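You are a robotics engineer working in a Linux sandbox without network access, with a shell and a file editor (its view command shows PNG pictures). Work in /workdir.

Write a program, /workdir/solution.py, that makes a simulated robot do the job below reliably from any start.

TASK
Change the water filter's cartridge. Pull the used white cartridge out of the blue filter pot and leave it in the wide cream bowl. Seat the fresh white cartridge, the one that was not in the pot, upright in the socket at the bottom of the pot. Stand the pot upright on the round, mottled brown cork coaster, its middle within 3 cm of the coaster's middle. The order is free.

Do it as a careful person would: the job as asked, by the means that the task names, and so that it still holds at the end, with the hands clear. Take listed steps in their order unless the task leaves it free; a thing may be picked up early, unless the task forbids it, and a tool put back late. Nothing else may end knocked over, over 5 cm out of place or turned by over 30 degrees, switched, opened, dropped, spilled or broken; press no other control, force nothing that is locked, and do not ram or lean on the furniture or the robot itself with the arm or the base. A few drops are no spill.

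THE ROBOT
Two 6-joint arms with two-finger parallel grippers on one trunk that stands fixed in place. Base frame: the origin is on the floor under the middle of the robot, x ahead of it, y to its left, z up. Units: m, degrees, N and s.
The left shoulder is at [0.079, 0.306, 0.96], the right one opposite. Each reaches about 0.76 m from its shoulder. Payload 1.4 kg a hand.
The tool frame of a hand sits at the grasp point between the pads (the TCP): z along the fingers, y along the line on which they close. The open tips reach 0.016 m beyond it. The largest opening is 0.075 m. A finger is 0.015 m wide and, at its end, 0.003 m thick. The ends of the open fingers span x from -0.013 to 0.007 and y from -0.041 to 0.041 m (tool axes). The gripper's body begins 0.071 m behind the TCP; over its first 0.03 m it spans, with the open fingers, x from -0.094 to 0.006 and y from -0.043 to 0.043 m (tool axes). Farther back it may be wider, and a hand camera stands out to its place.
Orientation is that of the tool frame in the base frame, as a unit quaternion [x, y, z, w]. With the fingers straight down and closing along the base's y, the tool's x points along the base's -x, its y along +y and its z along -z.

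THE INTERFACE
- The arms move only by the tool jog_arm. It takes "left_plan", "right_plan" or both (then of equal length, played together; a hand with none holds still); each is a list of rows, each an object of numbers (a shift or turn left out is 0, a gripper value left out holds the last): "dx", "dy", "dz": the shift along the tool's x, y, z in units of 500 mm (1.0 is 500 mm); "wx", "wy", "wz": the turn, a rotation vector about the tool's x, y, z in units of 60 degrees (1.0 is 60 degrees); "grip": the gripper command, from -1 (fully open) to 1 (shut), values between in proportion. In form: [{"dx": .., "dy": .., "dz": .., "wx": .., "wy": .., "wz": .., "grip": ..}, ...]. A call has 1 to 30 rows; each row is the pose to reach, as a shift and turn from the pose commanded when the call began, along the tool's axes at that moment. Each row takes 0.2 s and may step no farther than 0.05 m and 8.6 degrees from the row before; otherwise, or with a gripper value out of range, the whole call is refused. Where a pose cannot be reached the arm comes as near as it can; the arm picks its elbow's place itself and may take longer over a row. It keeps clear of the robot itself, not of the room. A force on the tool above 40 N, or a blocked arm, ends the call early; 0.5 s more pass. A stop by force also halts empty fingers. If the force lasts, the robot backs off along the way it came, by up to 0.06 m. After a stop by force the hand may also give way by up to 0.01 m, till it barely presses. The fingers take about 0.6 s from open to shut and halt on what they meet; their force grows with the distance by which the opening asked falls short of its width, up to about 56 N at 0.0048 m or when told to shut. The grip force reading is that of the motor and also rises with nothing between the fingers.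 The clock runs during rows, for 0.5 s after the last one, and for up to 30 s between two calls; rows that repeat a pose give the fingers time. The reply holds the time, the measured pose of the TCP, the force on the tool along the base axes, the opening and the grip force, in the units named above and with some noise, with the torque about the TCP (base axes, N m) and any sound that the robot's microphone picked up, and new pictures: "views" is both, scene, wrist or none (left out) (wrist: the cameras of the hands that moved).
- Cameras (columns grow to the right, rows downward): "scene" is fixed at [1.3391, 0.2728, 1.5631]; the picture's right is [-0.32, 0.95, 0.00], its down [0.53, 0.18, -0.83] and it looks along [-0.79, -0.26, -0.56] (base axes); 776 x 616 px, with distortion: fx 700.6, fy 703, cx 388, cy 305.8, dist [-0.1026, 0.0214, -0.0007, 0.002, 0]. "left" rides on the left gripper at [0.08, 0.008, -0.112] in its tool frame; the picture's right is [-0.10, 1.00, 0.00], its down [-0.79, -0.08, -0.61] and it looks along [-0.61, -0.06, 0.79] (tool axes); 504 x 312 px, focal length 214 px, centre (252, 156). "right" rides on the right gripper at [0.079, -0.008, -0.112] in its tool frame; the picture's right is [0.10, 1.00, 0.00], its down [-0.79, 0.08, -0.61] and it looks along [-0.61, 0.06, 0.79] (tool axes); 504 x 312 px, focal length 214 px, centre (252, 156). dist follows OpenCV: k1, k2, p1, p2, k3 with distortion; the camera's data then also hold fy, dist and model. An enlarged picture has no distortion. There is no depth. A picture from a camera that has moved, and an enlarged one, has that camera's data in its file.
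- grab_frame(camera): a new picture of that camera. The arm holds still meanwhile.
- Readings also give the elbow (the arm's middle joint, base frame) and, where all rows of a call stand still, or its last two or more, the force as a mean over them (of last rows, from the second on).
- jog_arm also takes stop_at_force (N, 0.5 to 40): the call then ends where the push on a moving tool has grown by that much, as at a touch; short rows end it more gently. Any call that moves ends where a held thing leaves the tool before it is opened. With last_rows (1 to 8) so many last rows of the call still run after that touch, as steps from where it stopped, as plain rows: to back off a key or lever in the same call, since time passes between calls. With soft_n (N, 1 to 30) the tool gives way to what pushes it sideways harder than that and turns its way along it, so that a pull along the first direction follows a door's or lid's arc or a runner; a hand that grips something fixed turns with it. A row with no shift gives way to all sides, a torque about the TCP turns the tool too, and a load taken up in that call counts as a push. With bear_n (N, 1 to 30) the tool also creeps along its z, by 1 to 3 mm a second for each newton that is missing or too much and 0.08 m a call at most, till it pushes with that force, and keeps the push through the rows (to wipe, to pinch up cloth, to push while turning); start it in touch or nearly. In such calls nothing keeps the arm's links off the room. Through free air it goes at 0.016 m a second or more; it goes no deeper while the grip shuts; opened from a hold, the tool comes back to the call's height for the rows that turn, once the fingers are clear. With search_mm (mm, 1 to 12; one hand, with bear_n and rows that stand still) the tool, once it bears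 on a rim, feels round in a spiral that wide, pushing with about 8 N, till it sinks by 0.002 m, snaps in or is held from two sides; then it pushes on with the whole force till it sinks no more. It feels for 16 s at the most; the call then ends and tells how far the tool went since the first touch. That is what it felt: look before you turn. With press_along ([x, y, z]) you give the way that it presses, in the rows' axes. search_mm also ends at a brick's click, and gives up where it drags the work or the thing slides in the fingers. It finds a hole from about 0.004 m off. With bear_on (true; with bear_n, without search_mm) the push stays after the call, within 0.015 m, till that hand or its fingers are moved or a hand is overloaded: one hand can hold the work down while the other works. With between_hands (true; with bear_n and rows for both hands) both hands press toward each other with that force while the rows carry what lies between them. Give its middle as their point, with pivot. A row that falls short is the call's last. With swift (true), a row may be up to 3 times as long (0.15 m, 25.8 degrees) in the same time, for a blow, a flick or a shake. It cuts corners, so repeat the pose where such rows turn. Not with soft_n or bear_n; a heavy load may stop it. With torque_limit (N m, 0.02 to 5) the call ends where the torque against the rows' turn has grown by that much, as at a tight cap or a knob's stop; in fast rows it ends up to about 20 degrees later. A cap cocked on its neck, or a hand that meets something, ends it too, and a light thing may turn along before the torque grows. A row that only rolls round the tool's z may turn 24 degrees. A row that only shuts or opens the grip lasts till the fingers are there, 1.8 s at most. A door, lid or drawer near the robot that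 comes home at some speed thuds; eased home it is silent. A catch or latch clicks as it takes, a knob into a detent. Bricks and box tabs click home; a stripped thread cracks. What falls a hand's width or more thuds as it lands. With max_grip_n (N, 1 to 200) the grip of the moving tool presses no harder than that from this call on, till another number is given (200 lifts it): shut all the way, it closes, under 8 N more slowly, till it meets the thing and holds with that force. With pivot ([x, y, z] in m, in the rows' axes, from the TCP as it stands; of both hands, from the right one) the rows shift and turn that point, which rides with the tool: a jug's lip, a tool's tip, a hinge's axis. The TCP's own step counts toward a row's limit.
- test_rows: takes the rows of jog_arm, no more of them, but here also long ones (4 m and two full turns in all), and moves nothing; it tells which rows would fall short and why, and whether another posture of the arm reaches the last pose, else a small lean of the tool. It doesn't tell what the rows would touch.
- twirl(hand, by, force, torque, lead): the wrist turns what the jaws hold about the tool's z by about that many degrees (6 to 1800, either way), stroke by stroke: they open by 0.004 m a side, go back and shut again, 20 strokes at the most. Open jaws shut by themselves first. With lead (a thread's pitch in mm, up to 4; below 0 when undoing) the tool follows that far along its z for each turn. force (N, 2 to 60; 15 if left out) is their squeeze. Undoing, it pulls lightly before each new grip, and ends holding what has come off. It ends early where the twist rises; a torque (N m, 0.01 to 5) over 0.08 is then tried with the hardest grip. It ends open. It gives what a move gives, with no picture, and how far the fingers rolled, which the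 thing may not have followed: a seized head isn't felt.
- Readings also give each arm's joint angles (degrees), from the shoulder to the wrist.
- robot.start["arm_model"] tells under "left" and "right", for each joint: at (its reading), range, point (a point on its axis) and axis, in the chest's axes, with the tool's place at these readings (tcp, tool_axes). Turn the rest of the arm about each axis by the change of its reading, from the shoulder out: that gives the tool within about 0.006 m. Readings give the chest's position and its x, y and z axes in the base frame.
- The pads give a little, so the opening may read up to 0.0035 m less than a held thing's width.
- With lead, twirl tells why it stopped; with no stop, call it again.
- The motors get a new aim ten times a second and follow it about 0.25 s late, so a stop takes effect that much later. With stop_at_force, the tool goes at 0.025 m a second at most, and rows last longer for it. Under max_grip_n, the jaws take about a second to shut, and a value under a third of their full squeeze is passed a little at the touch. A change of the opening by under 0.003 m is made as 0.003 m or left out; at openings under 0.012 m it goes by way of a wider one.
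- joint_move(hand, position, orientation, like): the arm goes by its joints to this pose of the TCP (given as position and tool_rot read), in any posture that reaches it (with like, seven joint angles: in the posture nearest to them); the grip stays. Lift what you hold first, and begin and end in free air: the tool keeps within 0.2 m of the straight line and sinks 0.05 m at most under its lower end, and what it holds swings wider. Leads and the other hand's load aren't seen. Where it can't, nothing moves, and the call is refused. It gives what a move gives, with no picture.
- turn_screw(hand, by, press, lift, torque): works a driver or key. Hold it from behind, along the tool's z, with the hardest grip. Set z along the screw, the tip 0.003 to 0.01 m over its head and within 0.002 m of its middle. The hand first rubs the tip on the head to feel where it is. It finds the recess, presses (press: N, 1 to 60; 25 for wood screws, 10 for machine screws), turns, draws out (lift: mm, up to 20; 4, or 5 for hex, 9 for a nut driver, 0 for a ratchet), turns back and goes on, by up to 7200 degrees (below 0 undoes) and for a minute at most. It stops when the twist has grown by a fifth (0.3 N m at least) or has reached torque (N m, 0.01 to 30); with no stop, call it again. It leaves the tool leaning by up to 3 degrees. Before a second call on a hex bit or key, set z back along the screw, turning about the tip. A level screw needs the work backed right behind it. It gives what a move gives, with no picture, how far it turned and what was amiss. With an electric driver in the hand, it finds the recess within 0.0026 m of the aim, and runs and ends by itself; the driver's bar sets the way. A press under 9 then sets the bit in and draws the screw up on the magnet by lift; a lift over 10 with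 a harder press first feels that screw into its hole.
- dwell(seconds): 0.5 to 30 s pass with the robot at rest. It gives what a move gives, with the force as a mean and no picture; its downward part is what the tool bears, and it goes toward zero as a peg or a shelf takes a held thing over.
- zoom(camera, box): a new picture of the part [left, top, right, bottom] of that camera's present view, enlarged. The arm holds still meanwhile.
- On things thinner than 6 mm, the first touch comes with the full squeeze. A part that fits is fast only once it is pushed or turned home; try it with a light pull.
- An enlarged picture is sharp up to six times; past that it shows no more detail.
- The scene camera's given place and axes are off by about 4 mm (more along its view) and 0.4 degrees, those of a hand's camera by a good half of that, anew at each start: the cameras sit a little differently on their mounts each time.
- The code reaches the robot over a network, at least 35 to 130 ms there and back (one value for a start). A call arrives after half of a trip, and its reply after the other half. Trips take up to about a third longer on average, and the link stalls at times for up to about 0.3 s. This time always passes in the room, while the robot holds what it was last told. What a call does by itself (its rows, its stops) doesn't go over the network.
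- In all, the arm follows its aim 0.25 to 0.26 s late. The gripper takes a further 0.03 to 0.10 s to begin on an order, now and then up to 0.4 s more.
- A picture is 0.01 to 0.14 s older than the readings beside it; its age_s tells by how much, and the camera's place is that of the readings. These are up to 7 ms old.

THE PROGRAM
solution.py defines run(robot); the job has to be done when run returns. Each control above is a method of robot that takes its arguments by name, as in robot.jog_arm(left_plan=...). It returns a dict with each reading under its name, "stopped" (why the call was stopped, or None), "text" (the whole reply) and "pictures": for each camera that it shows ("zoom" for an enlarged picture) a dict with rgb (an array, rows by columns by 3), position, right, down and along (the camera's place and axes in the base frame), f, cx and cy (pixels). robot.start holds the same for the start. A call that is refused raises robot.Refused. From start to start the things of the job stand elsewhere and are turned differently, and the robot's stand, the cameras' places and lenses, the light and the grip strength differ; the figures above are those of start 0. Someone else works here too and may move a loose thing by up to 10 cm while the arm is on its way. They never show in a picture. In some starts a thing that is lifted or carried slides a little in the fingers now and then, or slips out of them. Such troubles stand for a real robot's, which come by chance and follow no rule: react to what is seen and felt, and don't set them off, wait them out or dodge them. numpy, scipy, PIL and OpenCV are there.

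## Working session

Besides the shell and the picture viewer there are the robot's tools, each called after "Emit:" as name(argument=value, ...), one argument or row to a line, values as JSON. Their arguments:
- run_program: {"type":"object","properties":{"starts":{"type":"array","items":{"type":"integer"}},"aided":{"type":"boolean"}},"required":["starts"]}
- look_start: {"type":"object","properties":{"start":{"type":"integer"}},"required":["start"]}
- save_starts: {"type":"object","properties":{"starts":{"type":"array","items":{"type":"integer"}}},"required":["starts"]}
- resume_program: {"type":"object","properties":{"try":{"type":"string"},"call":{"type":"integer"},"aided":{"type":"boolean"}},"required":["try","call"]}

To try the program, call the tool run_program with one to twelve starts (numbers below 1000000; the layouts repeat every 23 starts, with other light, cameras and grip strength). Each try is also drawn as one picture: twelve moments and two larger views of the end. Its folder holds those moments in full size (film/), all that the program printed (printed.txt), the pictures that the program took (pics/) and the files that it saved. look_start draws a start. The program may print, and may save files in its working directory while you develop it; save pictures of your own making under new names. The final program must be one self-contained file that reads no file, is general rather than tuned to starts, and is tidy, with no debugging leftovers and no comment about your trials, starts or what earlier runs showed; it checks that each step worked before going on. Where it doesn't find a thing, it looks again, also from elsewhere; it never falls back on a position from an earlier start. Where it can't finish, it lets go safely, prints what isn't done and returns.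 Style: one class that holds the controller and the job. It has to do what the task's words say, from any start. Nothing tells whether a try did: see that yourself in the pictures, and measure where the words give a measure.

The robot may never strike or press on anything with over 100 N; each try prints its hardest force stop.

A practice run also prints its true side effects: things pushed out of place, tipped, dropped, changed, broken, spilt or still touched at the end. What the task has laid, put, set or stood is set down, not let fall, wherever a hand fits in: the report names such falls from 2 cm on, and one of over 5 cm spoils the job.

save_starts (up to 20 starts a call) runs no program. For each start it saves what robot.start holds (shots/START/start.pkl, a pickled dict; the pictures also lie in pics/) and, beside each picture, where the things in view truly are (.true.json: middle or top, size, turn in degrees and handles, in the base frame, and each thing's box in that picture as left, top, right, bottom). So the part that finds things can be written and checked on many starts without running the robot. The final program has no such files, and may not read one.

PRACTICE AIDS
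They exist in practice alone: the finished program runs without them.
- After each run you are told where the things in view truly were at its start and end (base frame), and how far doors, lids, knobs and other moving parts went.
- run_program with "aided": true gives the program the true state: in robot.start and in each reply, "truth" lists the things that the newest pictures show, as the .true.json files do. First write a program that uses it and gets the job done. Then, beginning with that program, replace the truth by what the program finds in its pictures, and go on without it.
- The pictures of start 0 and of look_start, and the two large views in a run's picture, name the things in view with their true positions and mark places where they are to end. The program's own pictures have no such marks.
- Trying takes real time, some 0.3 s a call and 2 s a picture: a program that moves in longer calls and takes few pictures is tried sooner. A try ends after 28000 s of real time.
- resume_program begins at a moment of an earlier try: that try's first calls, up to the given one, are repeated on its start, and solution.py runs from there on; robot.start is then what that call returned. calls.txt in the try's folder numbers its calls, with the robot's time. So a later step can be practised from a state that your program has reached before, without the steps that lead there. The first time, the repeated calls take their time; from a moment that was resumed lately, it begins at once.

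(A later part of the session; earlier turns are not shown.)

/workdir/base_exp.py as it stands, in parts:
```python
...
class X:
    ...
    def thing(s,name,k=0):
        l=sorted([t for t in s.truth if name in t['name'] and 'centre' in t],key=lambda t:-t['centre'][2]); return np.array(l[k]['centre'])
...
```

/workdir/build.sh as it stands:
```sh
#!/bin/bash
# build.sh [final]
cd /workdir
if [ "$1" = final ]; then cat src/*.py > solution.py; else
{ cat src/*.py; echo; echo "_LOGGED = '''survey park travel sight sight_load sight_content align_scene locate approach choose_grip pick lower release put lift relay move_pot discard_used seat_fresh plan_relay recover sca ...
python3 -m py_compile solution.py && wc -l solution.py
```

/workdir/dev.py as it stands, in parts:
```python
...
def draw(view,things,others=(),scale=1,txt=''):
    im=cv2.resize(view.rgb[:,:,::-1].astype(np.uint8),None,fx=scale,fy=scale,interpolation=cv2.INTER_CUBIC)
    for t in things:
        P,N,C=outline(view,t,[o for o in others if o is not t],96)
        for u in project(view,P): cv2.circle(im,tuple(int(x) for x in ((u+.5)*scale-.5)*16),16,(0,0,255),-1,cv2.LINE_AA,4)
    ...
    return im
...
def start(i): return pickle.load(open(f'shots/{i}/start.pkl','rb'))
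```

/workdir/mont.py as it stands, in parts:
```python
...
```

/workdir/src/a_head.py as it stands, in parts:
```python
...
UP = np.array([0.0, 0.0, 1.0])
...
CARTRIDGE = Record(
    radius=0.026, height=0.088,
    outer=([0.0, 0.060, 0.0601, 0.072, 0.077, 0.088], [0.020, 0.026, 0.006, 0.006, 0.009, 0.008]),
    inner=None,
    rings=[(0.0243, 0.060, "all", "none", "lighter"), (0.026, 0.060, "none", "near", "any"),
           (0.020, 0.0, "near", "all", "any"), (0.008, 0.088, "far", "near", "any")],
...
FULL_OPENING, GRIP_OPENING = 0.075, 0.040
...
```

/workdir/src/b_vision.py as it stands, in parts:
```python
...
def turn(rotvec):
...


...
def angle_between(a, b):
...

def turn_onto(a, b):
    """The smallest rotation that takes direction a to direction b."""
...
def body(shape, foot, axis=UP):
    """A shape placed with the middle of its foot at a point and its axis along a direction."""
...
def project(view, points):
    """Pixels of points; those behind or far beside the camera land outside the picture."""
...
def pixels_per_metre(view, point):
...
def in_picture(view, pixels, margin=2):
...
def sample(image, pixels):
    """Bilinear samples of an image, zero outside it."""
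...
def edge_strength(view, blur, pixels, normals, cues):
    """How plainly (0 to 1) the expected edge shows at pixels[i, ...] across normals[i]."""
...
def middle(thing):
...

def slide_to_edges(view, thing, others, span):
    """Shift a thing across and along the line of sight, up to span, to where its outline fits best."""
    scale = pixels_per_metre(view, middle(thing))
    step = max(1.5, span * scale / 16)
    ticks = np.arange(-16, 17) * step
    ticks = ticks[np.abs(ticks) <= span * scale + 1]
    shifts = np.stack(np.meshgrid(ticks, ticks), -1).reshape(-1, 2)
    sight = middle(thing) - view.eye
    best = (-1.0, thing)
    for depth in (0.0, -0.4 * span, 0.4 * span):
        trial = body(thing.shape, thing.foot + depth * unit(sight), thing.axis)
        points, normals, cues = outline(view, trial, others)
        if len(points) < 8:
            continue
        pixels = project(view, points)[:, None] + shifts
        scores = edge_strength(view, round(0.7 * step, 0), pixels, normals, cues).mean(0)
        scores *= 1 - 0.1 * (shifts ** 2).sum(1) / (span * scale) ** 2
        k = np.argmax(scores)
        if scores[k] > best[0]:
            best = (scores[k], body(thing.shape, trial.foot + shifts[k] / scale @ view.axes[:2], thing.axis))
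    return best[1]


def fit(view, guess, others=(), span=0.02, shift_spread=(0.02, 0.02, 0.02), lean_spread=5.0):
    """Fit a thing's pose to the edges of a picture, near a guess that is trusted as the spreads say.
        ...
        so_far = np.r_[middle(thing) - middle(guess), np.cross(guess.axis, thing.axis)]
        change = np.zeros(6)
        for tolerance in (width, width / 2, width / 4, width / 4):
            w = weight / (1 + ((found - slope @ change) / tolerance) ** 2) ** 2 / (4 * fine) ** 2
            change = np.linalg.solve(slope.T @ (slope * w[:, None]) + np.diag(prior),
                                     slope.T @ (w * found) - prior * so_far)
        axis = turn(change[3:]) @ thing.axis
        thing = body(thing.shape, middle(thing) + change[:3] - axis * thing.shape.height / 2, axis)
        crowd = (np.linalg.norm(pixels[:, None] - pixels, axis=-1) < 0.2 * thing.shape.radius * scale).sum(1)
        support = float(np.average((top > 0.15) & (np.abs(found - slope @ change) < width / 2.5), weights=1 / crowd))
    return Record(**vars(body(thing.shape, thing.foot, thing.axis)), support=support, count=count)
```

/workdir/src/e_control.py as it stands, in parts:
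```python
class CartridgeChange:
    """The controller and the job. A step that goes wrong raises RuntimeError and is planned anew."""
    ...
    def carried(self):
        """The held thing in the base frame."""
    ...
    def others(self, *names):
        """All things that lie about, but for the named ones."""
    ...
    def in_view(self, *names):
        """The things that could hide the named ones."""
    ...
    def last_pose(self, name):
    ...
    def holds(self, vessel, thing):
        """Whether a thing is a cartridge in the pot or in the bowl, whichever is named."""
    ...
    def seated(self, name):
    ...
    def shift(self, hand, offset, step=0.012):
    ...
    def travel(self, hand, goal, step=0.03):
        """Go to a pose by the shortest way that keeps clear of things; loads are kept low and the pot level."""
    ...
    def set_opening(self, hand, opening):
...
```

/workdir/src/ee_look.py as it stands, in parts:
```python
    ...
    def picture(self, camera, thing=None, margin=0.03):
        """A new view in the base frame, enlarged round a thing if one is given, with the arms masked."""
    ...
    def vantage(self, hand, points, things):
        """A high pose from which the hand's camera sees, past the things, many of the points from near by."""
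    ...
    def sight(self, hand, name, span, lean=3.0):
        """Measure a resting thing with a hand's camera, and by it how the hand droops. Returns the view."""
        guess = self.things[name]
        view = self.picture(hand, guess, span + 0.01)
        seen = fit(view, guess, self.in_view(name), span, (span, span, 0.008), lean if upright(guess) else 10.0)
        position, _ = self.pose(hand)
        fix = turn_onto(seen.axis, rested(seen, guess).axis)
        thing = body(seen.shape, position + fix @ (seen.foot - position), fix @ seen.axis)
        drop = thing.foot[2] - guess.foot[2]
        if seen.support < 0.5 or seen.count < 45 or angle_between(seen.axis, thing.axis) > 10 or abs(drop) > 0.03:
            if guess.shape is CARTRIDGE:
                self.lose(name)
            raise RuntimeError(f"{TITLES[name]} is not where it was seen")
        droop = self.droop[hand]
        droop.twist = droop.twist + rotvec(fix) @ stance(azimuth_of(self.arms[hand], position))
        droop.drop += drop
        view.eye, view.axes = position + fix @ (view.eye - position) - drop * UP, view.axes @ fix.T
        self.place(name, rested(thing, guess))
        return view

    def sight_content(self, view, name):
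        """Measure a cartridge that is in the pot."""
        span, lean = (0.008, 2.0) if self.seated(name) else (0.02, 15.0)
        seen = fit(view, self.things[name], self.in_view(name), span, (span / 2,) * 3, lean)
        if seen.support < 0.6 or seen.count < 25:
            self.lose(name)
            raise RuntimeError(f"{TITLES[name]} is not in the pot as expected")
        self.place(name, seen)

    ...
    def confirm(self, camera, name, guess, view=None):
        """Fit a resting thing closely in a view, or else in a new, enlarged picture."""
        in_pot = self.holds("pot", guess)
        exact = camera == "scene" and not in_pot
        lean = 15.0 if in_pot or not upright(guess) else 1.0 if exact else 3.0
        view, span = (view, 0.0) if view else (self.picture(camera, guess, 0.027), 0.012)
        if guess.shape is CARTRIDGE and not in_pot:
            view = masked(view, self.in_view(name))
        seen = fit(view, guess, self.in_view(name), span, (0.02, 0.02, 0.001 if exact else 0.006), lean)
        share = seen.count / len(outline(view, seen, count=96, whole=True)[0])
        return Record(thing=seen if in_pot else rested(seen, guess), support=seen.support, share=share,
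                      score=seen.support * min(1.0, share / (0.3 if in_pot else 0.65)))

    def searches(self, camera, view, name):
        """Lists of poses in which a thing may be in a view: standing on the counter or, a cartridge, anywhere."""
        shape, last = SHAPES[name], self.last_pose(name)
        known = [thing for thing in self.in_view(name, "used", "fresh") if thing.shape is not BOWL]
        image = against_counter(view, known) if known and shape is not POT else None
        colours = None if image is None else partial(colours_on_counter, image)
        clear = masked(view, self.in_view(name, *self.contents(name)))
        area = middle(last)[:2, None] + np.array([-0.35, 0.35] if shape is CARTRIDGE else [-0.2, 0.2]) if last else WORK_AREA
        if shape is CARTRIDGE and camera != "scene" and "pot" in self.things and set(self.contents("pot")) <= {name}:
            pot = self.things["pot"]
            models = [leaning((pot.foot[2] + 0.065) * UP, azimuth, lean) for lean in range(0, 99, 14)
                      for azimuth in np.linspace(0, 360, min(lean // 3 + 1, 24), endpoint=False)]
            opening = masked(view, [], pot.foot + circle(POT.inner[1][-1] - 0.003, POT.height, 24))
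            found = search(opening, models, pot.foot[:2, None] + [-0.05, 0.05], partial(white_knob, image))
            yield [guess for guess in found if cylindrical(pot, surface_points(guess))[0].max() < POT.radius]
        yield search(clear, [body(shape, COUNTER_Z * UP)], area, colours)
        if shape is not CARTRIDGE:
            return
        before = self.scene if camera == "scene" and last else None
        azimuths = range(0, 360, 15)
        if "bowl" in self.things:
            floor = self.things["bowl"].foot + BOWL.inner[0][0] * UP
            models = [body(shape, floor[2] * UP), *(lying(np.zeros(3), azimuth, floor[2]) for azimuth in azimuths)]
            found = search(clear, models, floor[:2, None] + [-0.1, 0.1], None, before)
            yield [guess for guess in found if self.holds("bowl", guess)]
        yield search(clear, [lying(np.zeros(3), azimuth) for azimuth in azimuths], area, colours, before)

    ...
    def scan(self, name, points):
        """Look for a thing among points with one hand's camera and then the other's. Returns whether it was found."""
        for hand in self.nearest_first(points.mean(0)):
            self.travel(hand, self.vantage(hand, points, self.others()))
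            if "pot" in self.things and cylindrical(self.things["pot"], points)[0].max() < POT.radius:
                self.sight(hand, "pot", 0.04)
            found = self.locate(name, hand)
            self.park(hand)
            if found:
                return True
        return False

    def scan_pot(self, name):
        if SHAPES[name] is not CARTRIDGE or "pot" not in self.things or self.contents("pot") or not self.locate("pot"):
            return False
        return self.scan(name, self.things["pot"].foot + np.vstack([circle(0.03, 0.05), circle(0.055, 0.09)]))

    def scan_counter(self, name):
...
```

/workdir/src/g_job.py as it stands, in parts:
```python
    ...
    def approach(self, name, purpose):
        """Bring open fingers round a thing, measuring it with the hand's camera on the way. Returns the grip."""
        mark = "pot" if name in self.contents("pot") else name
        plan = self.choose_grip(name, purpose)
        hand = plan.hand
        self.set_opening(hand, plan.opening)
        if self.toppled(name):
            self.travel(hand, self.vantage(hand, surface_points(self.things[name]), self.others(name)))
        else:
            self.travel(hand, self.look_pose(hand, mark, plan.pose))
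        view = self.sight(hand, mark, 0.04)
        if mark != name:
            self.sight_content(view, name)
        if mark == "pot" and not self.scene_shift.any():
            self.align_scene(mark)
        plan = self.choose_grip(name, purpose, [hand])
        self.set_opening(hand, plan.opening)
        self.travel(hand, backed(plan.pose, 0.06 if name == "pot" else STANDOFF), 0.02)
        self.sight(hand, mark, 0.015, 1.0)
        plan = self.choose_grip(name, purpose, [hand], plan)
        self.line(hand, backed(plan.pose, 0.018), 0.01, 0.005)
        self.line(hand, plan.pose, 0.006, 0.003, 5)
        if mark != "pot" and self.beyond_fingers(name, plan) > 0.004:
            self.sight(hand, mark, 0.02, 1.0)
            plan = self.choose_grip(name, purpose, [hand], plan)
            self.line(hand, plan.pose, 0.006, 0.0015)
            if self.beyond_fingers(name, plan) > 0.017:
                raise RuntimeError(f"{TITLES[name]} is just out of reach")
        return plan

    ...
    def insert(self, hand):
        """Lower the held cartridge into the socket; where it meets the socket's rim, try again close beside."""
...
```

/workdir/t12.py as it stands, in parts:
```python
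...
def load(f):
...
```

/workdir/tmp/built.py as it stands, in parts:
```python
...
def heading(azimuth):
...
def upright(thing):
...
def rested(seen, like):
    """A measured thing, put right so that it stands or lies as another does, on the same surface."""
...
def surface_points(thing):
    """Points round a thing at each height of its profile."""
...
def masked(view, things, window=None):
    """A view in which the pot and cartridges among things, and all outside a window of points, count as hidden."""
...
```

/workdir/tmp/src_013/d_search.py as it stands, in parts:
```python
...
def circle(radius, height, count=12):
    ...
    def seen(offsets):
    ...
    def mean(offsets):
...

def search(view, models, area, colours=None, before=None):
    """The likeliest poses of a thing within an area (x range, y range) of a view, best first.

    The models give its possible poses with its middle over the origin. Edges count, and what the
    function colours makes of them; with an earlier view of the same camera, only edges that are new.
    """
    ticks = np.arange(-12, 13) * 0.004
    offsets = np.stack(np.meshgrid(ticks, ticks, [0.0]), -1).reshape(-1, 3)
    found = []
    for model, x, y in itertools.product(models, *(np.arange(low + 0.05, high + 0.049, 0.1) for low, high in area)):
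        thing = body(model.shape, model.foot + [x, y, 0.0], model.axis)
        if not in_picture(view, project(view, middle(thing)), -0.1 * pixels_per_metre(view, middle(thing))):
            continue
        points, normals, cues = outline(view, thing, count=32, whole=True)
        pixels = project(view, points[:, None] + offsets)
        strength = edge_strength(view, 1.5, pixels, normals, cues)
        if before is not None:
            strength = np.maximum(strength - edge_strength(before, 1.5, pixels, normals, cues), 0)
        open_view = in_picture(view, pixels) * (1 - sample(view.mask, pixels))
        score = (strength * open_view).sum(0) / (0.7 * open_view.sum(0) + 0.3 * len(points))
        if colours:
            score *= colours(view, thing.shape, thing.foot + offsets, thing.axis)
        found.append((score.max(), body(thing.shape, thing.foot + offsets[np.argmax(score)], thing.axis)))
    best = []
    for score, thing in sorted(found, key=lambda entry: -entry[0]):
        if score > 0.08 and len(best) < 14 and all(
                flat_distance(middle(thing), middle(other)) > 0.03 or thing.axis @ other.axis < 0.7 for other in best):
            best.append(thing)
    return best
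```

View /workdir/tmp/m.png

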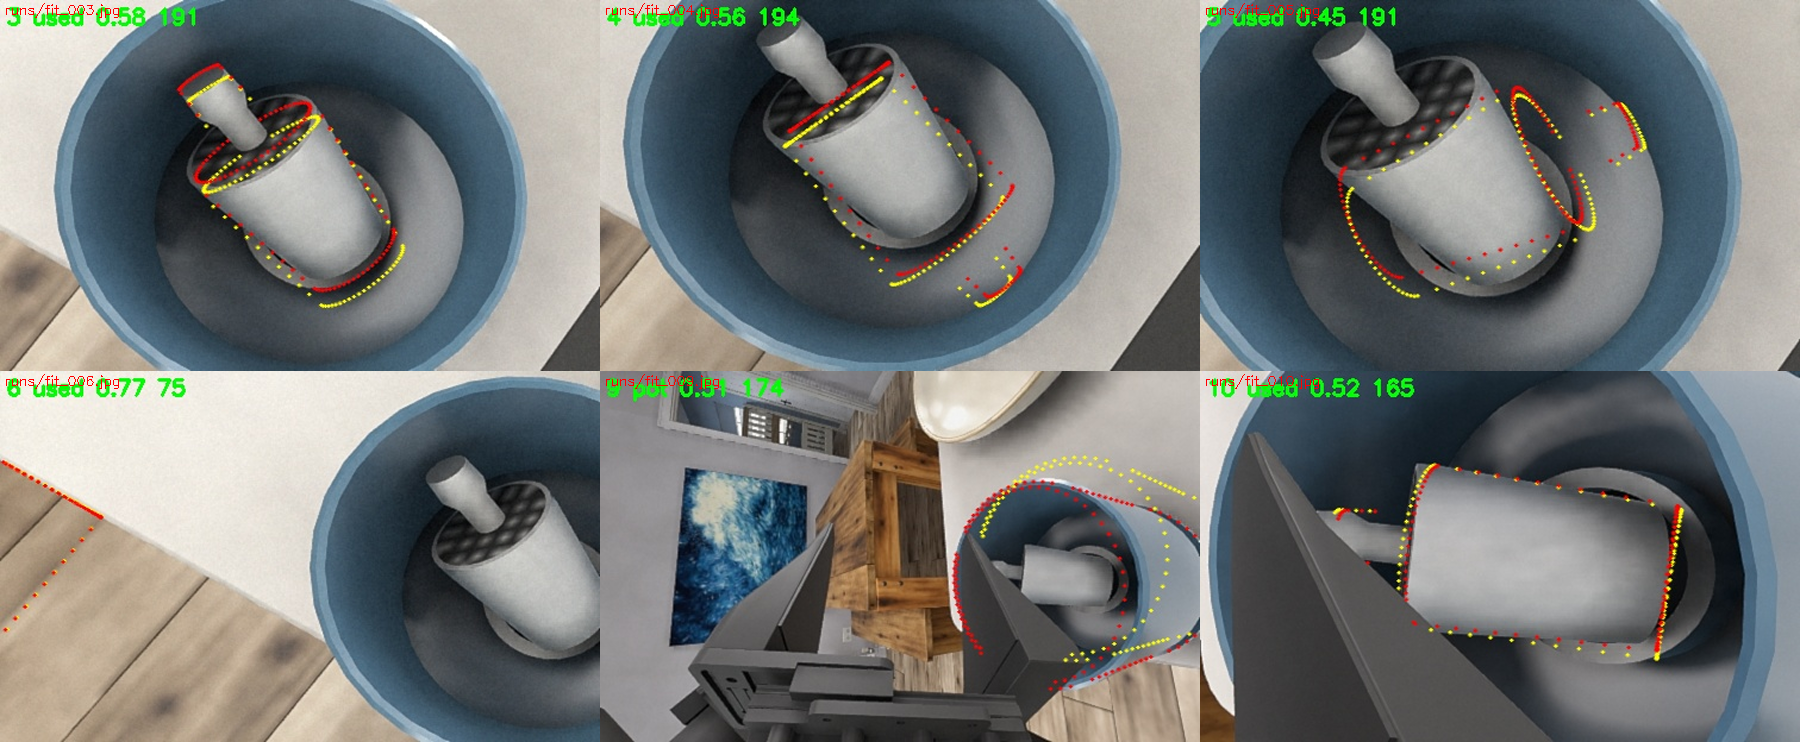

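```bash
cd /workdir && cat > tmp/sub.py <<'E'
def sub(p, old, new):
    p='/workdir/src/'+p
    s=open(p).read(); assert s.count(old)==1, (p, old, s.count(old)); open(p,'w').write(s.replace(old,new))
E
python3 - <<'E'
import sys; sys.path.insert(0,'tmp')
from sub import sub
sub('b_vision.py','''        crowd = (np.linalg.norm(pixels[:, None] - pixels, axis=-1) < 0.2 * thing.shape.radius * scale).sum(1)
        support = float(np.average((top > 0.15) & (np.abs(found - slope @ change) < width / 2.5), weights=1 / crowd))
''','''        support = float(shares(view, thing, points) @ ((top > 0.15) & (np.abs(found - slope @ change) < width / 2.5)))
''')
sub('b_vision.py','''def slide_to_edges(''','''def shares(view, thing, points):
    """The share that each point has in the length of a thing's outline in the picture."""
    pixels, near = project(view, points), 0.2 * thing.shape.radius * pixels_per_metre(view, middle(thing))
    weights = 1 / (np.linalg.norm(pixels[:, None] - pixels, axis=-1) < near).sum(1)
    return weights / weights.sum()


def slide_to_edges(''')
sub('b_vision.py','''        scores = edge_strength(view, round(0.7 * step, 0), pixels, normals, cues).mean(0)
''','''        scores = shares(view, trial, points) @ edge_strength(view, round(0.7 * step, 0), pixels, normals, cues)
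''')
sub('d_search.py','''        strength = edge_strength(view, 1.5, pixels, normals, cues)
        if before is not None:
            strength = np.maximum(strength - edge_strength(before, 1.5, pixels, normals, cues), 0)
        open_view = in_picture(view, pixels) * (1 - sample(view.mask, pixels))
        score = (strength * open_view).sum(0) / (0.7 * open_view.sum(0) + 0.3 * len(points))
''','''        blur = max(1.5, round(0.0018 * pixels_per_metre(view, middle(thing))))
        strength = edge_strength(view, blur, pixels, normals, cues)
        if before is not None:
            strength = np.maximum(strength - edge_strength(before, blur, pixels, normals, cues), 0)
        weights = shares(view, thing, points)[:, None] * in_picture(view, pixels) * (1 - sample(view.mask, pixels))
        score = (strength * weights).sum(0) / (0.7 * weights.sum(0) + 0.3)
''')
sub('d_search.py','''def search(view, models, area, colours=None, before=None):''','''def search(view, models, area, colours=None, before=None, alike=45.0):''')
sub('d_search.py','''only edges that are new.
''','''only edges that are new.
    Of poses at one place whose axes are alike, only the best is given.
''')
sub('d_search.py','''> 0.03 or thing.axis @ other.axis < 0.7 for other in best):''','''> 0.03 or angle_between(thing.axis, other.axis) > alike
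                for other in best):''')
sub('ee_look.py','partial(white_knob, image))','partial(white_knob, image), alike=10.0)')
sub('ee_look.py','if seen.support < 0.5 or seen.count < 45','if seen.support < 0.58 or seen.count < 45')
sub('ee_look.py','''            self.travel(hand, self.vantage(hand, points, self.others()))
''','''            self.set_opening(hand, GRIP_OPENING)
            self.travel(hand, self.vantage(hand, points, self.others()))
''')
sub('ee_look.py','''        return self.scan(name, self.things["pot"].foot + np.vstack([circle(0.03, 0.05), circle(0.055, 0.09)]))
''','''        return self.scan(name, self.pot_inside())
''')
sub('ee_look.py','''    def scan_pot(self, name):
''','''    def pot_inside(self):
        return self.things["pot"].foot + np.vstack([circle(0.03, 0.05), circle(0.055, 0.09), circle(0.068, 0.126)])

    def scan_pot(self, name):
''')
sub('g_job.py','self.vantage(hand, surface_points(self.things[name]), self.others(name))','self.vantage(hand, self.pot_inside(), self.others(name))')
E
cat > t17.py <<'E'
from t12 import *
import time
np.set_printoptions(precision=3)
for f in sys.argv[1:]:
    v,g,o,a,k=load(f)
    s=fit(v,g,o,*a,**k)
    fix=turn_onto(s.axis,UP)
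    v.eye=g.foot+fix@(v.eye-s.foot); v.axes=v.axes@fix.T
    me=CartridgeChange(Record(start=start(0))); me.things={'pot':g}; me.astray={'used':body(CARTRIDGE,g.foot)}
    t0=time.time()
    G=next(me.searches('left',v,'used'))
    F=[me.confirm('left','used',x,v) for x in G]
    print(f,f'pot {s.support:.2f}',len(G),[(round(x.score,2),round(angle_between(x.thing.axis,UP))) for x in F],f'{time.time()-t0:.1f}s')
    if F:
        b=max(F,key=lambda x:x.score); print('   ',middle(b.thing)-g.foot,b.thing.axis)
E
python3 t17.py runs/020_start12/fit_001.pkl runs/021_start12/fit_0{02,09,28,33,35,38}.pkl
```

```text
runs/020_start12/fit_001.pkl pot 0.98 12 [(0.65, 68), (0.65, 79), (0.92, 52), (0.6, 100), (0.59, 89), (0.48, 82), (0.62, 101), (0.91, 52), (0.68, 41), (0.59, 68), (0.53, 88), (0.6, 99)] 1.5s
    [0.006 0.021 0.062] [0.216 0.759 0.615]
runs/021_start12/fit_002.pkl pot 0.97 13 [(0.62, 71), (0.71, 80), (0.89, 52), (0.63, 100), (0.59, 100), (0.49, 80), (0.51, 89), (0.77, 52), (0.65, 40), (0.49, 83), (0.54, 96), (0.54, 16), (0.48, 68)] 1.5s
    [0.006 0.021 0.062] [0.216 0.76  0.613]
runs/021_start12/fit_009.pkl pot 0.51 12 [(0.69, 64), (0.58, 79), (0.56, 90), (0.37, 95), (0.46, 99), (0.44, 96), (0.51, 96), (0.56, 91), (0.53, 75), (0.55, 93), (0.58, 104), (0.52, 95)] 1.4s
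    [0.005 0.018 0.059] [0.19  0.882 0.432]
runs/021_start12/fit_028.pkl pot 0.92 13 [(0.51, 67), (0.56, 81), (0.63, 95), (0.49, 16), (0.46, 2), (0.68, 58), (0.64, 95), (0.55, 12), (0.49, 94), (0.64, 55), (0.48, 92), (0.51, 76), (0.52, 68)] 1.4s
    [0.005 0.018 0.069] [0.242 0.814 0.529]
runs/021_start12/fit_033.pkl pot 0.82 11 [(0.86, 47), (0.81, 49), (0.51, 94), (0.53, 86), (0.69, 79), (0.73, 27), (0.54, 96), (0.56, 95), (0.54, 57), (0.58, 48), (0.49, 48)] 1.3s
    [0.004 0.019 0.069] [0.164 0.711 0.684]
runs/021_start12/fit_035.pkl pot 0.81 11 [(0.39, 13), (0.5, 2), (0.88, 52), (0.49, 105), (0.38, 14), (0.47, 77), (0.5, 91), (0.47, 78), (0.5, 84), (0.39, 91), (0.4, 98)] 1.4s
    [0.005 0.02  0.063] [0.231 0.758 0.609]
runs/021_start12/fit_038.pkl pot 0.84 13 [(0.6, 120), (0.64, 130), (0.51, 83), (0.47, 81), (0.44, 93), (0.46, 95), (0.35, 90), (0.41, 86), (0.43, 88), (0.41, 88), (0.44, 97), (0.38, 74), (0.41, 82)] 1.3s
    [-0.009 -0.014  0.064] [-0.194 -0.744 -0.639]
```

```bash
cd /workdir && cat >> t17.py <<'E'
        cv2.imwrite('tmp/p_'+f[-7:-4]+'.png',draw(v,[b.thing],[g],scale=2,txt=f'{b.score:.2f}'))
E
python3 t17.py runs/021_start12/fit_0{28,33,38}.pkl >/dev/null; python3 mont.py tmp/m.png 2 900 tmp/p_0{28,33,38}.png
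```

```text
(no output)
```

View /workdir/tmp/m.png

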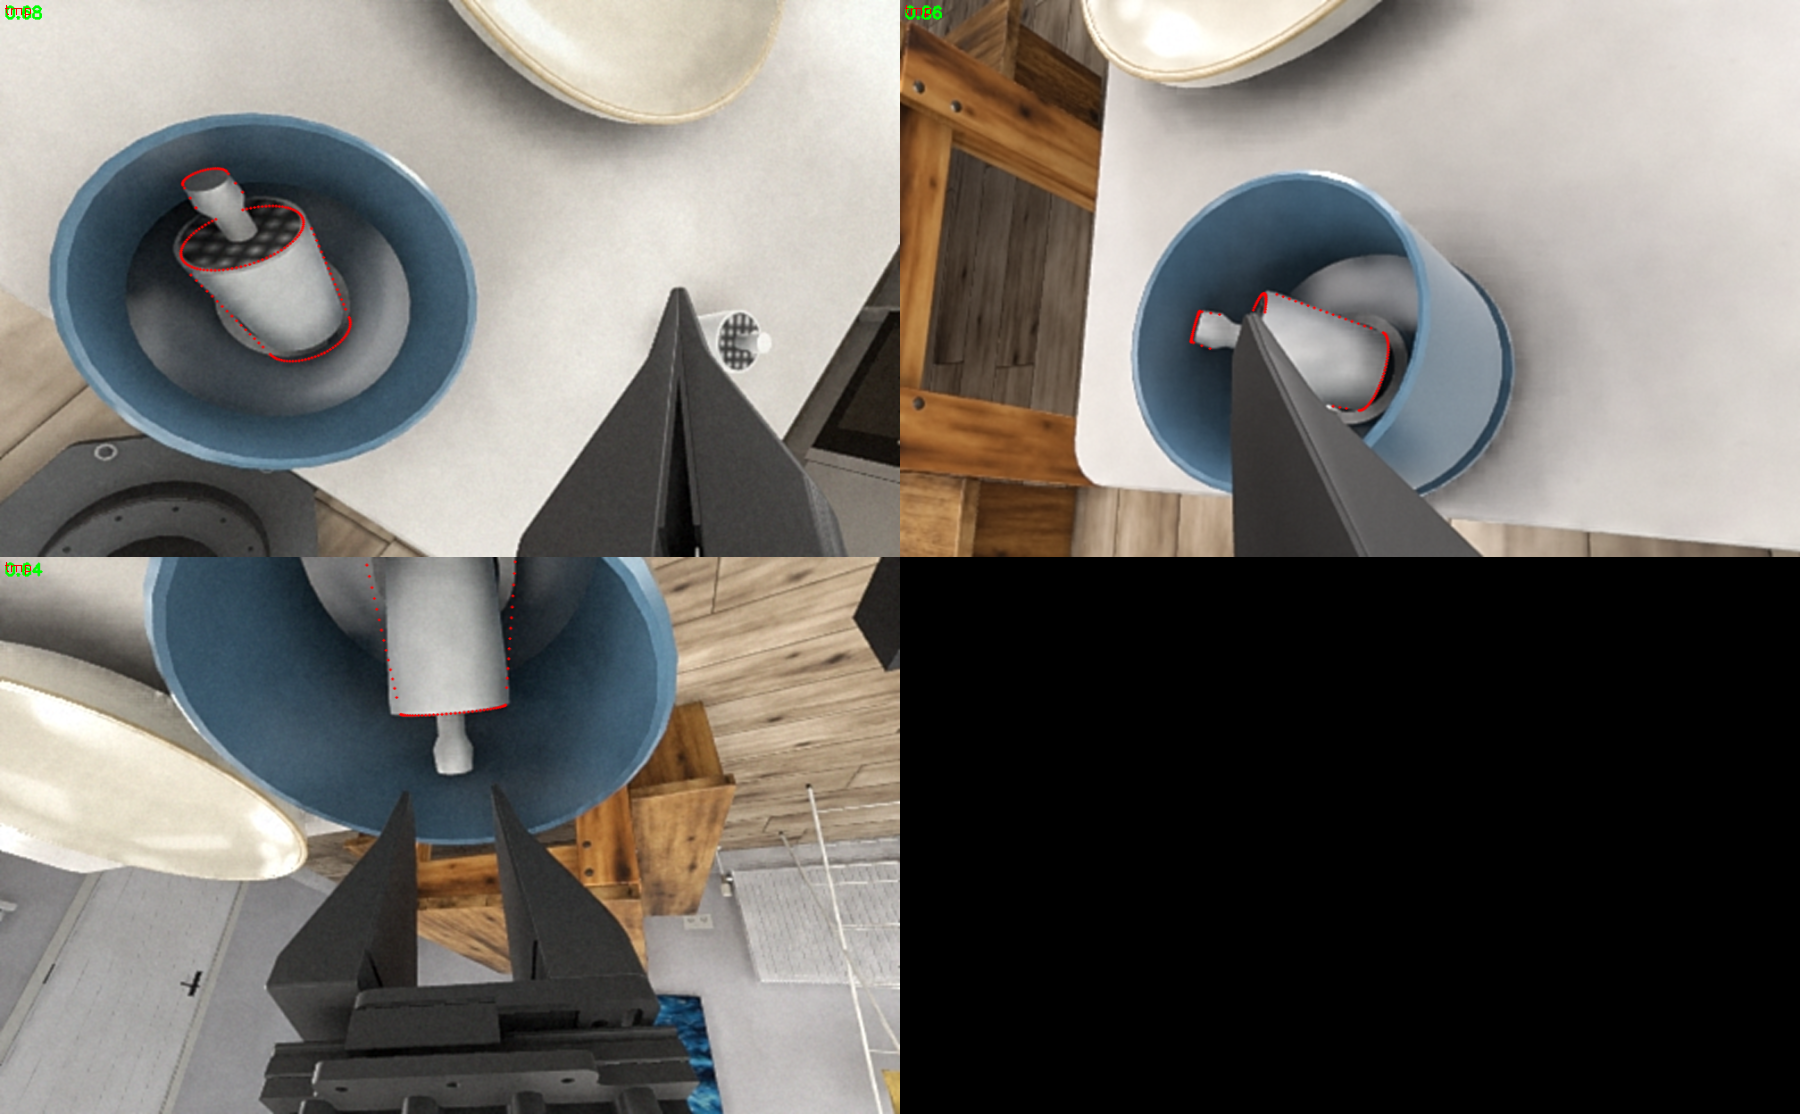

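```bash
cd /workdir && python3 - <<'E'
import sys; sys.path.insert(0,'tmp')
from sub import sub
s=open('src/b_vision.py').read()
s+='''

def fit_loosely(view, guess, others, span):
    """Fit a cartridge whose lean is not well known, starting anew from leans round the best one so far."""
    best = fit(view, guess, others, span, (0.01,) * 3, 15.0)
    for step in (0.16, 0.08):
        centre, axis = middle(best), best.axis
        for k, sign in itertools.product((0, 1), (-1, 1)):
            tilted = turn(sign * step * view.axes[k]) @ axis
            trial = fit(view, body(CARTRIDGE, centre - tilted * CARTRIDGE.height / 2, tilted), others, 0.0,
                        (0.01,) * 3, 15.0)
            best = max(best, trial, key=lambda seen: seen.support)
    return best
'''
open('src/b_vision.py','w').write(s)
sub('ee_look.py','''        span, lean = (0.008, 2.0) if self.seated(name) else (0.02, 15.0)
        seen = fit(view, self.things[name], self.in_view(name), span, (span / 2,) * 3, lean)
''','''        guess, others = self.things[name], self.in_view(name)
        seen = (fit(view, guess, others, 0.008, (0.004,) * 3, 2.0) if self.seated(name)
                else fit_loosely(view, guess, others, 0.015))
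''')
sub('ee_look.py','''        exact = camera == "scene" and not in_pot
        lean = 15.0 if in_pot or not upright(guess) else 1.0 if exact else 3.0
        view, span = (view, 0.0) if view else (self.picture(camera, guess, 0.027), 0.012)
        if guess.shape is CARTRIDGE and not in_pot:
            view = masked(view, self.in_view(name))
        seen = fit(view, guess, self.in_view(name), span, (0.02, 0.02, 0.001 if exact else 0.006), lean)
''','''        height_spread, lean = (0.001, 1.0) if camera == "scene" else (0.006, 3.0)
        view, span = (view, 0.0) if view else (self.picture(camera, guess, 0.027), 0.012)
        others = self.in_view(name)
        if in_pot:
            seen = fit_loosely(view, guess, others, 0.0)
        else:
            view = masked(view, others) if guess.shape is CARTRIDGE else view
            seen = fit(view, guess, others, span, (0.02, 0.02, height_spread), lean if upright(guess) else 15.0)
''')
E
python3 t17.py runs/020_start12/fit_001.pkl runs/021_start12/fit_0{02,09,28,33,35}.pkl
```

```text
runs/020_start12/fit_001.pkl pot 0.98 12 [(0.67, 68), (0.73, 84), (0.91, 52), (0.64, 100), (0.63, 100), (0.58, 82), (0.58, 101), (0.91, 52), (0.91, 52), (0.66, 68), (0.73, 84), (0.62, 100)] 4.2s
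    [0.006 0.021 0.062] [0.216 0.758 0.615]
runs/021_start12/fit_002.pkl pot 0.97 13 [(0.67, 77), (0.71, 80), (0.92, 52), (0.61, 100), (0.67, 100), (0.48, 80), (0.59, 100), (0.92, 52), (0.78, 43), (0.61, 72), (0.59, 95), (0.6, 26), (0.65, 67)] 4.3s
    [0.006 0.021 0.062] [0.213 0.76  0.614]
runs/021_start12/fit_009.pkl pot 0.51 12 [(0.85, 44), (0.61, 78), (0.6, 76), (0.67, 80), (0.5, 99), (0.55, 94), (0.52, 96), (0.54, 99), (0.66, 79), (0.62, 84), (0.57, 104), (0.52, 95)] 3.8s
    [0.005 0.018 0.071] [0.177 0.671 0.72 ]
runs/021_start12/fit_028.pkl pot 0.92 13 [(0.61, 68), (0.65, 87), (0.66, 95), (0.59, 12), (0.62, 15), (0.94, 52), (0.64, 95), (0.64, 19), (0.51, 94), (0.94, 52), (0.61, 89), (0.54, 76), (0.62, 68)] 4.4s
    [0.006 0.021 0.061] [0.213 0.757 0.618]
runs/021_start12/fit_033.pkl pot 0.82 11 [(0.91, 45), (0.92, 45), (0.62, 93), (0.51, 85), (0.72, 66), (0.79, 31), (0.62, 93), (0.57, 96), (0.61, 54), (0.92, 45), (0.57, 46)] 3.4s
    [0.004 0.019 0.07 ] [0.151 0.69  0.708]
runs/021_start12/fit_035.pkl pot 0.81 11 [(0.58, 11), (0.59, 11), (0.88, 52), (0.51, 105), (0.51, 12), (0.51, 77), (0.51, 91), (0.52, 77), (0.51, 78), (0.55, 88), (0.57, 105)] 3.7s
    [0.005 0.02  0.062] [0.231 0.758 0.609]
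```

```bash
cd /workdir && python3 - <<'E'
import sys; sys.path.insert(0,'tmp')
from sub import sub
sub('ee_look.py','''        return Record(thing=seen if in_pot else rested(seen, guess), support=seen.support, share=share,
                      score=seen.support * min(1.0, share / (0.3 if in_pot else 0.65)))
''','''        support = seen.support - 0.12 * in_pot      # the many edges in the pot bear out wrong poses too
        return Record(thing=seen if in_pot else rested(seen, guess), support=support, share=share,
                      score=support * min(1.0, share / 0.65))
''')
E
cat > tmp/drop.py <<'E'

LIMIT = 420
_line = CartridgeChange.line
def _dropping_line(self, hand, goal, *a, **k):
    if not hasattr(self, "dropped"):
        self.rng = np.random.default_rng(int(self.robot.start["pictures"]["scene"]["position"][0] * 1e4))
        self.victim = ("used", "fresh")[self.rng.integers(2)]
        self.dropped = False
    _line(self, hand, goal, *a, **k)
    if not self.dropped and self.held and self.held.name == self.victim and self.holds("pot", self.carried()):
        h = self.carried().foot[2] - self.last_pose("pot").foot[2]
        if 0.07 < h < 0.1:
            self.dropped = True
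            az = self.rng.uniform(90, 270)
            self.shift(hand, 0.017 * heading(az) - 0.01 * UP)
            print("TEST: letting go of", self.victim, "toward", round(az))
            self.set_opening(hand, 0.04)
            self.set_opening(hand, 0.0)
CartridgeChange.line = _dropping_line
E
./build.sh tmp/drop.py
```

```text
1820 solution.py
```

Emit:
run_program(
  starts=[29,32,37,38,42,43,44,45],
  aided=true,
)

```text
start 29: the program ran to its end; ended at 294 s after 168 calls; force stops 0; side effects: none; picture: runs/022_start29/film.png
truly, at the start (base frame, m): filter cartridge middle [0.539, -0.05, 0.978], turned -90.0 degrees; stoneware fruit bowl middle [0.772, 0.264, 0.948], turned 170.0 degrees; filter cartridge middle [0.715, -0.159, 0.958], turned -168.0 degrees; cartridge seat in the filter pot top [0.539, -0.05, 0.933], turned -90.0 degrees; water filter pot middle [0.539, -0.05, 0.976], turned -90.0 degrees; cork coaster middle [0.502, 0.138, 0.917], turned 116.0 degrees
truly, at the end (base frame, m): filter cartridge middle [0.556, 0.103, 0.982], turned -69.0 degrees; stoneware fruit bowl middle [0.772, 0.264, 0.948], turned 170.0 degrees; filter cartridge middle [0.715, -0.159, 0.958], turned -168.0 degrees; water filter pot middle [0.554, 0.103, 0.98], turned -74.0 degrees; cork coaster middle [0.502, 0.138, 0.917], turned 116.0 degrees
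truly, parts that move: island top drawer slides from 0 (shut) to 440 (open) mm: 0 at the start, 0 to 0 on the way, 0 at the end
Trouble: the pot slipped out of the fingers.
Trouble: the pot is not where it was seen.
Trouble: the pot is not where it was seen.
Trouble: the pot is not where it was seen.
Not found: the pot.
Not done: the pot is not on the coaster.
Not done: the used cartridge is not in the bowl.
Not done: the fresh cartridge is not in the socket.

start 32: the program ran to its end; ended at 401 s after 282 calls; force stops 0; side effects: none; picture: runs/022_start32/film.png
truly, at the start (base frame, m): filter cartridge middle [0.52, 0.015, 0.978], turned -90.0 degrees; stoneware fruit bowl middle [0.799, 0.209, 0.948], turned 9.0 degrees; filter cartridge middle [0.642, -0.223, 0.958], turned -20.0 degrees; cartridge seat in the filter pot top [0.52, 0.015, 0.933], turned -90.0 degrees; water filter pot middle [0.52, 0.015, 0.976], turned -90.0 degrees; cork coaster middle [0.462, 0.165, 0.917], turned -62.0 degrees
truly, at the end (base frame, m): filter cartridge middle [0.738, 0.216, 0.964], turned -59.0 degrees; stoneware fruit bowl middle [0.799, 0.209, 0.948], turned 9.0 degrees; filter cartridge middle [0.471, 0.162, 0.984], turned 22.0 degrees; cartridge seat in the filter pot top [0.47, 0.163, 0.939], turned -71.0 degrees; water filter pot middle [0.47, 0.163, 0.982], turned -71.0 degrees
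truly, parts that move: island top drawer slides from 0 (shut) to 440 (open) mm: 0 at the start, 0 to 0 on the way, 0 at the end
Trouble: the socket is out of reach.
Trouble: the fresh cartridge slipped out of the fingers.
TEST: letting go of fresh toward 144
Trouble: the fresh cartridge slipped out of the fingers.
The job is done.

start 37: the program ran to its end; ended at 324 s after 229 calls; force stops 0; side effects: none; picture: runs/022_start37/film.png
truly, at the start (base frame, m): filter cartridge middle [0.511, -0.2, 0.978], turned -90.0 degrees; stoneware fruit bowl middle [0.735, 0.075, 0.948], turned -5.0 degrees; filter cartridge middle [0.684, -0.257, 0.958], turned 161.0 degrees; water filter pot middle [0.511, -0.2, 0.976], turned -90.0 degrees; cork coaster middle [0.47, 0.002, 0.917], turned -20.0 degrees
truly, at the end (base frame, m): filter cartridge middle [0.715, 0.094, 0.964], turned -40.0 degrees; stoneware fruit bowl middle [0.735, 0.075, 0.948], turned -5.0 degrees; filter cartridge middle [0.474, 0.006, 0.984], turned -141.0 degrees; cartridge seat in the filter pot top [0.472, 0.006, 0.939], turned -58.0 degrees; water filter pot middle [0.472, 0.006, 0.982], turned -58.0 degrees
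truly, parts that move: island top drawer slides from 0 (shut) to 440 (open) mm: 0 at the start, 0 to 0 on the way, 0 at the end
TEST: letting go of fresh toward 189
Trouble: the fresh cartridge slipped out of the fingers.
Trouble: the fresh cartridge is out of reach.
The job is done.

start 38: the program ran to its end; ended at 225 s after 131 calls; force stops 0; side effects: none; picture: runs/022_start38/film.png
truly, at the start (base frame, m): filter cartridge middle [0.531, -0.1, 0.978], turned -90.0 degrees; stoneware fruit bowl middle [0.807, 0.139, 0.948], turned -12.0 degrees; filter cartridge middle [0.808, -0.14, 0.958], turned 119.0 degrees; water filter pot middle [0.531, -0.1, 0.976], turned -90.0 degrees; cork coaster middle [0.502, 0.089, 0.917], turned -86.0 degrees
truly, at the end (base frame, m): filter cartridge middle [0.522, 0.08, 0.983], turned -70.0 degrees; stoneware fruit bowl middle [0.807, 0.139, 0.948], turned -12.0 degrees; filter cartridge middle [0.808, -0.14, 0.958], turned 119.0 degrees; cartridge seat in the filter pot top [0.504, 0.092, 0.939], turned -68.0 degrees; water filter pot middle [0.504, 0.092, 0.982], turned -68.0 degrees
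truly, parts that move: island top drawer slides from 0 (shut) to 440 (open) mm: 0 at the start, 0 to 0 on the way, 0 at the end
TEST: letting go of used toward 147
Trouble: the used cartridge slipped out of the fingers.
Trouble: the used cartridge is out of reach.
Trouble: the used cartridge is out of reach.
Trouble: the used cartridge is out of reach.
Trouble: the used cartridge is out of reach.
Trouble: the used cartridge is out of reach.
Trouble: the used cartridge is out of reach.
Trouble: the used cartridge is out of reach.
Not done: the used cartridge is not in the bowl.
Not done: the fresh cartridge is not in the socket.

start 42: the program ran to its end; ended at 293 s after 211 calls; force stops 0; side effects: none; picture: runs/022_start42/film.png
truly, at the start (base frame, m): filter cartridge middle [0.47, -0.272, 0.978], turned -90.0 degrees; stoneware fruit bowl middle [0.77, 0.027, 0.948], turned -76.0 degrees; filter cartridge middle [0.708, -0.335, 0.958], turned 27.0 degrees; cartridge seat in the filter pot top [0.47, -0.272, 0.933], turned -90.0 degrees; water filter pot middle [0.47, -0.272, 0.976], turned -90.0 degrees; cork coaster middle [0.43, -0.103, 0.917], turned -106.0 degrees
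truly, at the end (base frame, m): filter cartridge middle [0.744, 0.053, 0.964], turned -40.0 degrees; stoneware fruit bowl middle [0.77, 0.027, 0.948], turned -76.0 degrees; filter cartridge middle [0.434, -0.094, 0.984], turned 31.0 degrees; water filter pot middle [0.433, -0.095, 0.982], turned -77.0 degrees; cork coaster middle [0.43, -0.103, 0.917], turned -106.0 degrees
truly, parts that move: island top drawer slides from 0 (shut) to 440 (open) mm: 0 at the start, 0 to 0 on the way, 0 at the end
TEST: letting go of fresh toward 228
Trouble: the fresh cartridge slipped out of the fingers.
The job is done.

start 43: the program ran to its end; ended at 359 s after 216 calls; force stops 0; side effects: none; picture: runs/022_start43/film.png
truly, at the start (base frame, m): filter cartridge middle [0.437, -0.05, 0.978], turned -90.0 degrees; stoneware fruit bowl middle [0.764, 0.094, 0.948], turned -173.0 degrees; filter cartridge middle [0.686, -0.143, 0.958], turned -137.0 degrees; water filter pot middle [0.437, -0.05, 0.976], turned -90.0 degrees; cork coaster middle [0.398, 0.204, 0.917], turned 95.0 degrees
truly, at the end (base frame, m): filter cartridge middle [0.716, 0.111, 0.964], turned -65.0 degrees; stoneware fruit bowl middle [0.764, 0.094, 0.948], turned -173.0 degrees; filter cartridge middle [0.421, 0.202, 0.983], turned -79.0 degrees; cartridge seat in the filter pot top [0.401, 0.208, 0.939], turned -79.0 degrees; water filter pot middle [0.401, 0.208, 0.982], turned -79.0 degrees
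truly, parts that move: island top drawer slides from 0 (shut) to 440 (open) mm: 0 at the start, 0 to 0 on the way, 0 at the end
Trouble: the pot is not where it was seen.
TEST: letting go of fresh toward 133
Trouble: the fresh cartridge slipped out of the fingers.
Trouble: the pot is not where it was seen.
Trouble: the pot is not where it was seen.
Trouble: the fresh cartridge is out of reach.
Trouble: the pot is not where it was seen.
Trouble: the pot is not where it was seen.
Trouble: the pot is not where it was seen.
Trouble: the pot is not where it was seen.
Not done: the fresh cartridge is not in the socket.

start 44: the program ran to its end; ended at 369 s after 249 calls; force stops 0; side effects: none; picture: runs/022_start44/film.png
truly, at the start (base frame, m): filter cartridge middle [0.52, 0.064, 0.978], turned -90.0 degrees; stoneware fruit bowl middle [0.782, 0.269, 0.948], turned 6.0 degrees; filter cartridge middle [0.646, -0.078, 0.958], turned 17.0 degrees; water filter pot middle [0.52, 0.064, 0.976], turned -90.0 degrees; cork coaster middle [0.4, 0.215, 0.917], turned -178.0 degrees
truly, at the end (base frame, m): filter cartridge middle [0.745, 0.269, 0.964], turned -78.0 degrees; stoneware fruit bowl middle [0.782, 0.269, 0.948], turned 6.0 degrees; filter cartridge middle [0.408, 0.213, 0.984], turned -3.0 degrees; water filter pot middle [0.407, 0.214, 0.982], turned -86.0 degrees
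truly, parts that move: island top drawer slides from 0 (shut) to 440 (open) mm: 0 at the start, 0 to 0 on the way, 0 at the end; island middle drawer slides from 0 (shut) to 440 (open) mm: 0 at the start, 0 to 0 on the way, 0 at the end
TEST: letting go of used toward 227
Trouble: the used cartridge slipped out of the fingers.
Trouble: the fresh cartridge slipped out of the fingers.
Trouble: the fresh cartridge is not where it was seen.
The job is done.

start 45: the program ran to its end; ended at 230 s after 161 calls; force stops 0; side effects: none; picture: runs/022_start45/film.png
truly, at the start (base frame, m): filter cartridge middle [0.52, 0.06, 0.978], turned -90.0 degrees; stoneware fruit bowl middle [0.803, 0.236, 0.948], turned 110.0 degrees; filter cartridge middle [0.602, -0.108, 0.958], turned 115.0 degrees; cartridge seat in the filter pot top [0.52, 0.06, 0.933], turned -90.0 degrees; water filter pot middle [0.52, 0.06, 0.976], turned -90.0 degrees; cork coaster middle [0.427, 0.194, 0.917], turned -179.0 degrees
truly, at the end (base frame, m): filter cartridge middle [0.756, 0.236, 0.964], turned -19.0 degrees; stoneware fruit bowl middle [0.803, 0.236, 0.948], turned 110.0 degrees; filter cartridge middle [0.431, 0.188, 0.984], turned 132.0 degrees; cartridge seat in the filter pot top [0.43, 0.188, 0.939], turned -88.0 degrees; water filter pot middle [0.43, 0.188, 0.982], turned -88.0 degrees
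truly, parts that move: island top drawer slides from 0 (shut) to 440 (open) mm: 0 at the start, 0 to 0 on the way, 0 at the end
TEST: letting go of used toward 91
Trouble: the used cartridge slipped out of the fingers.
The job is done.
```

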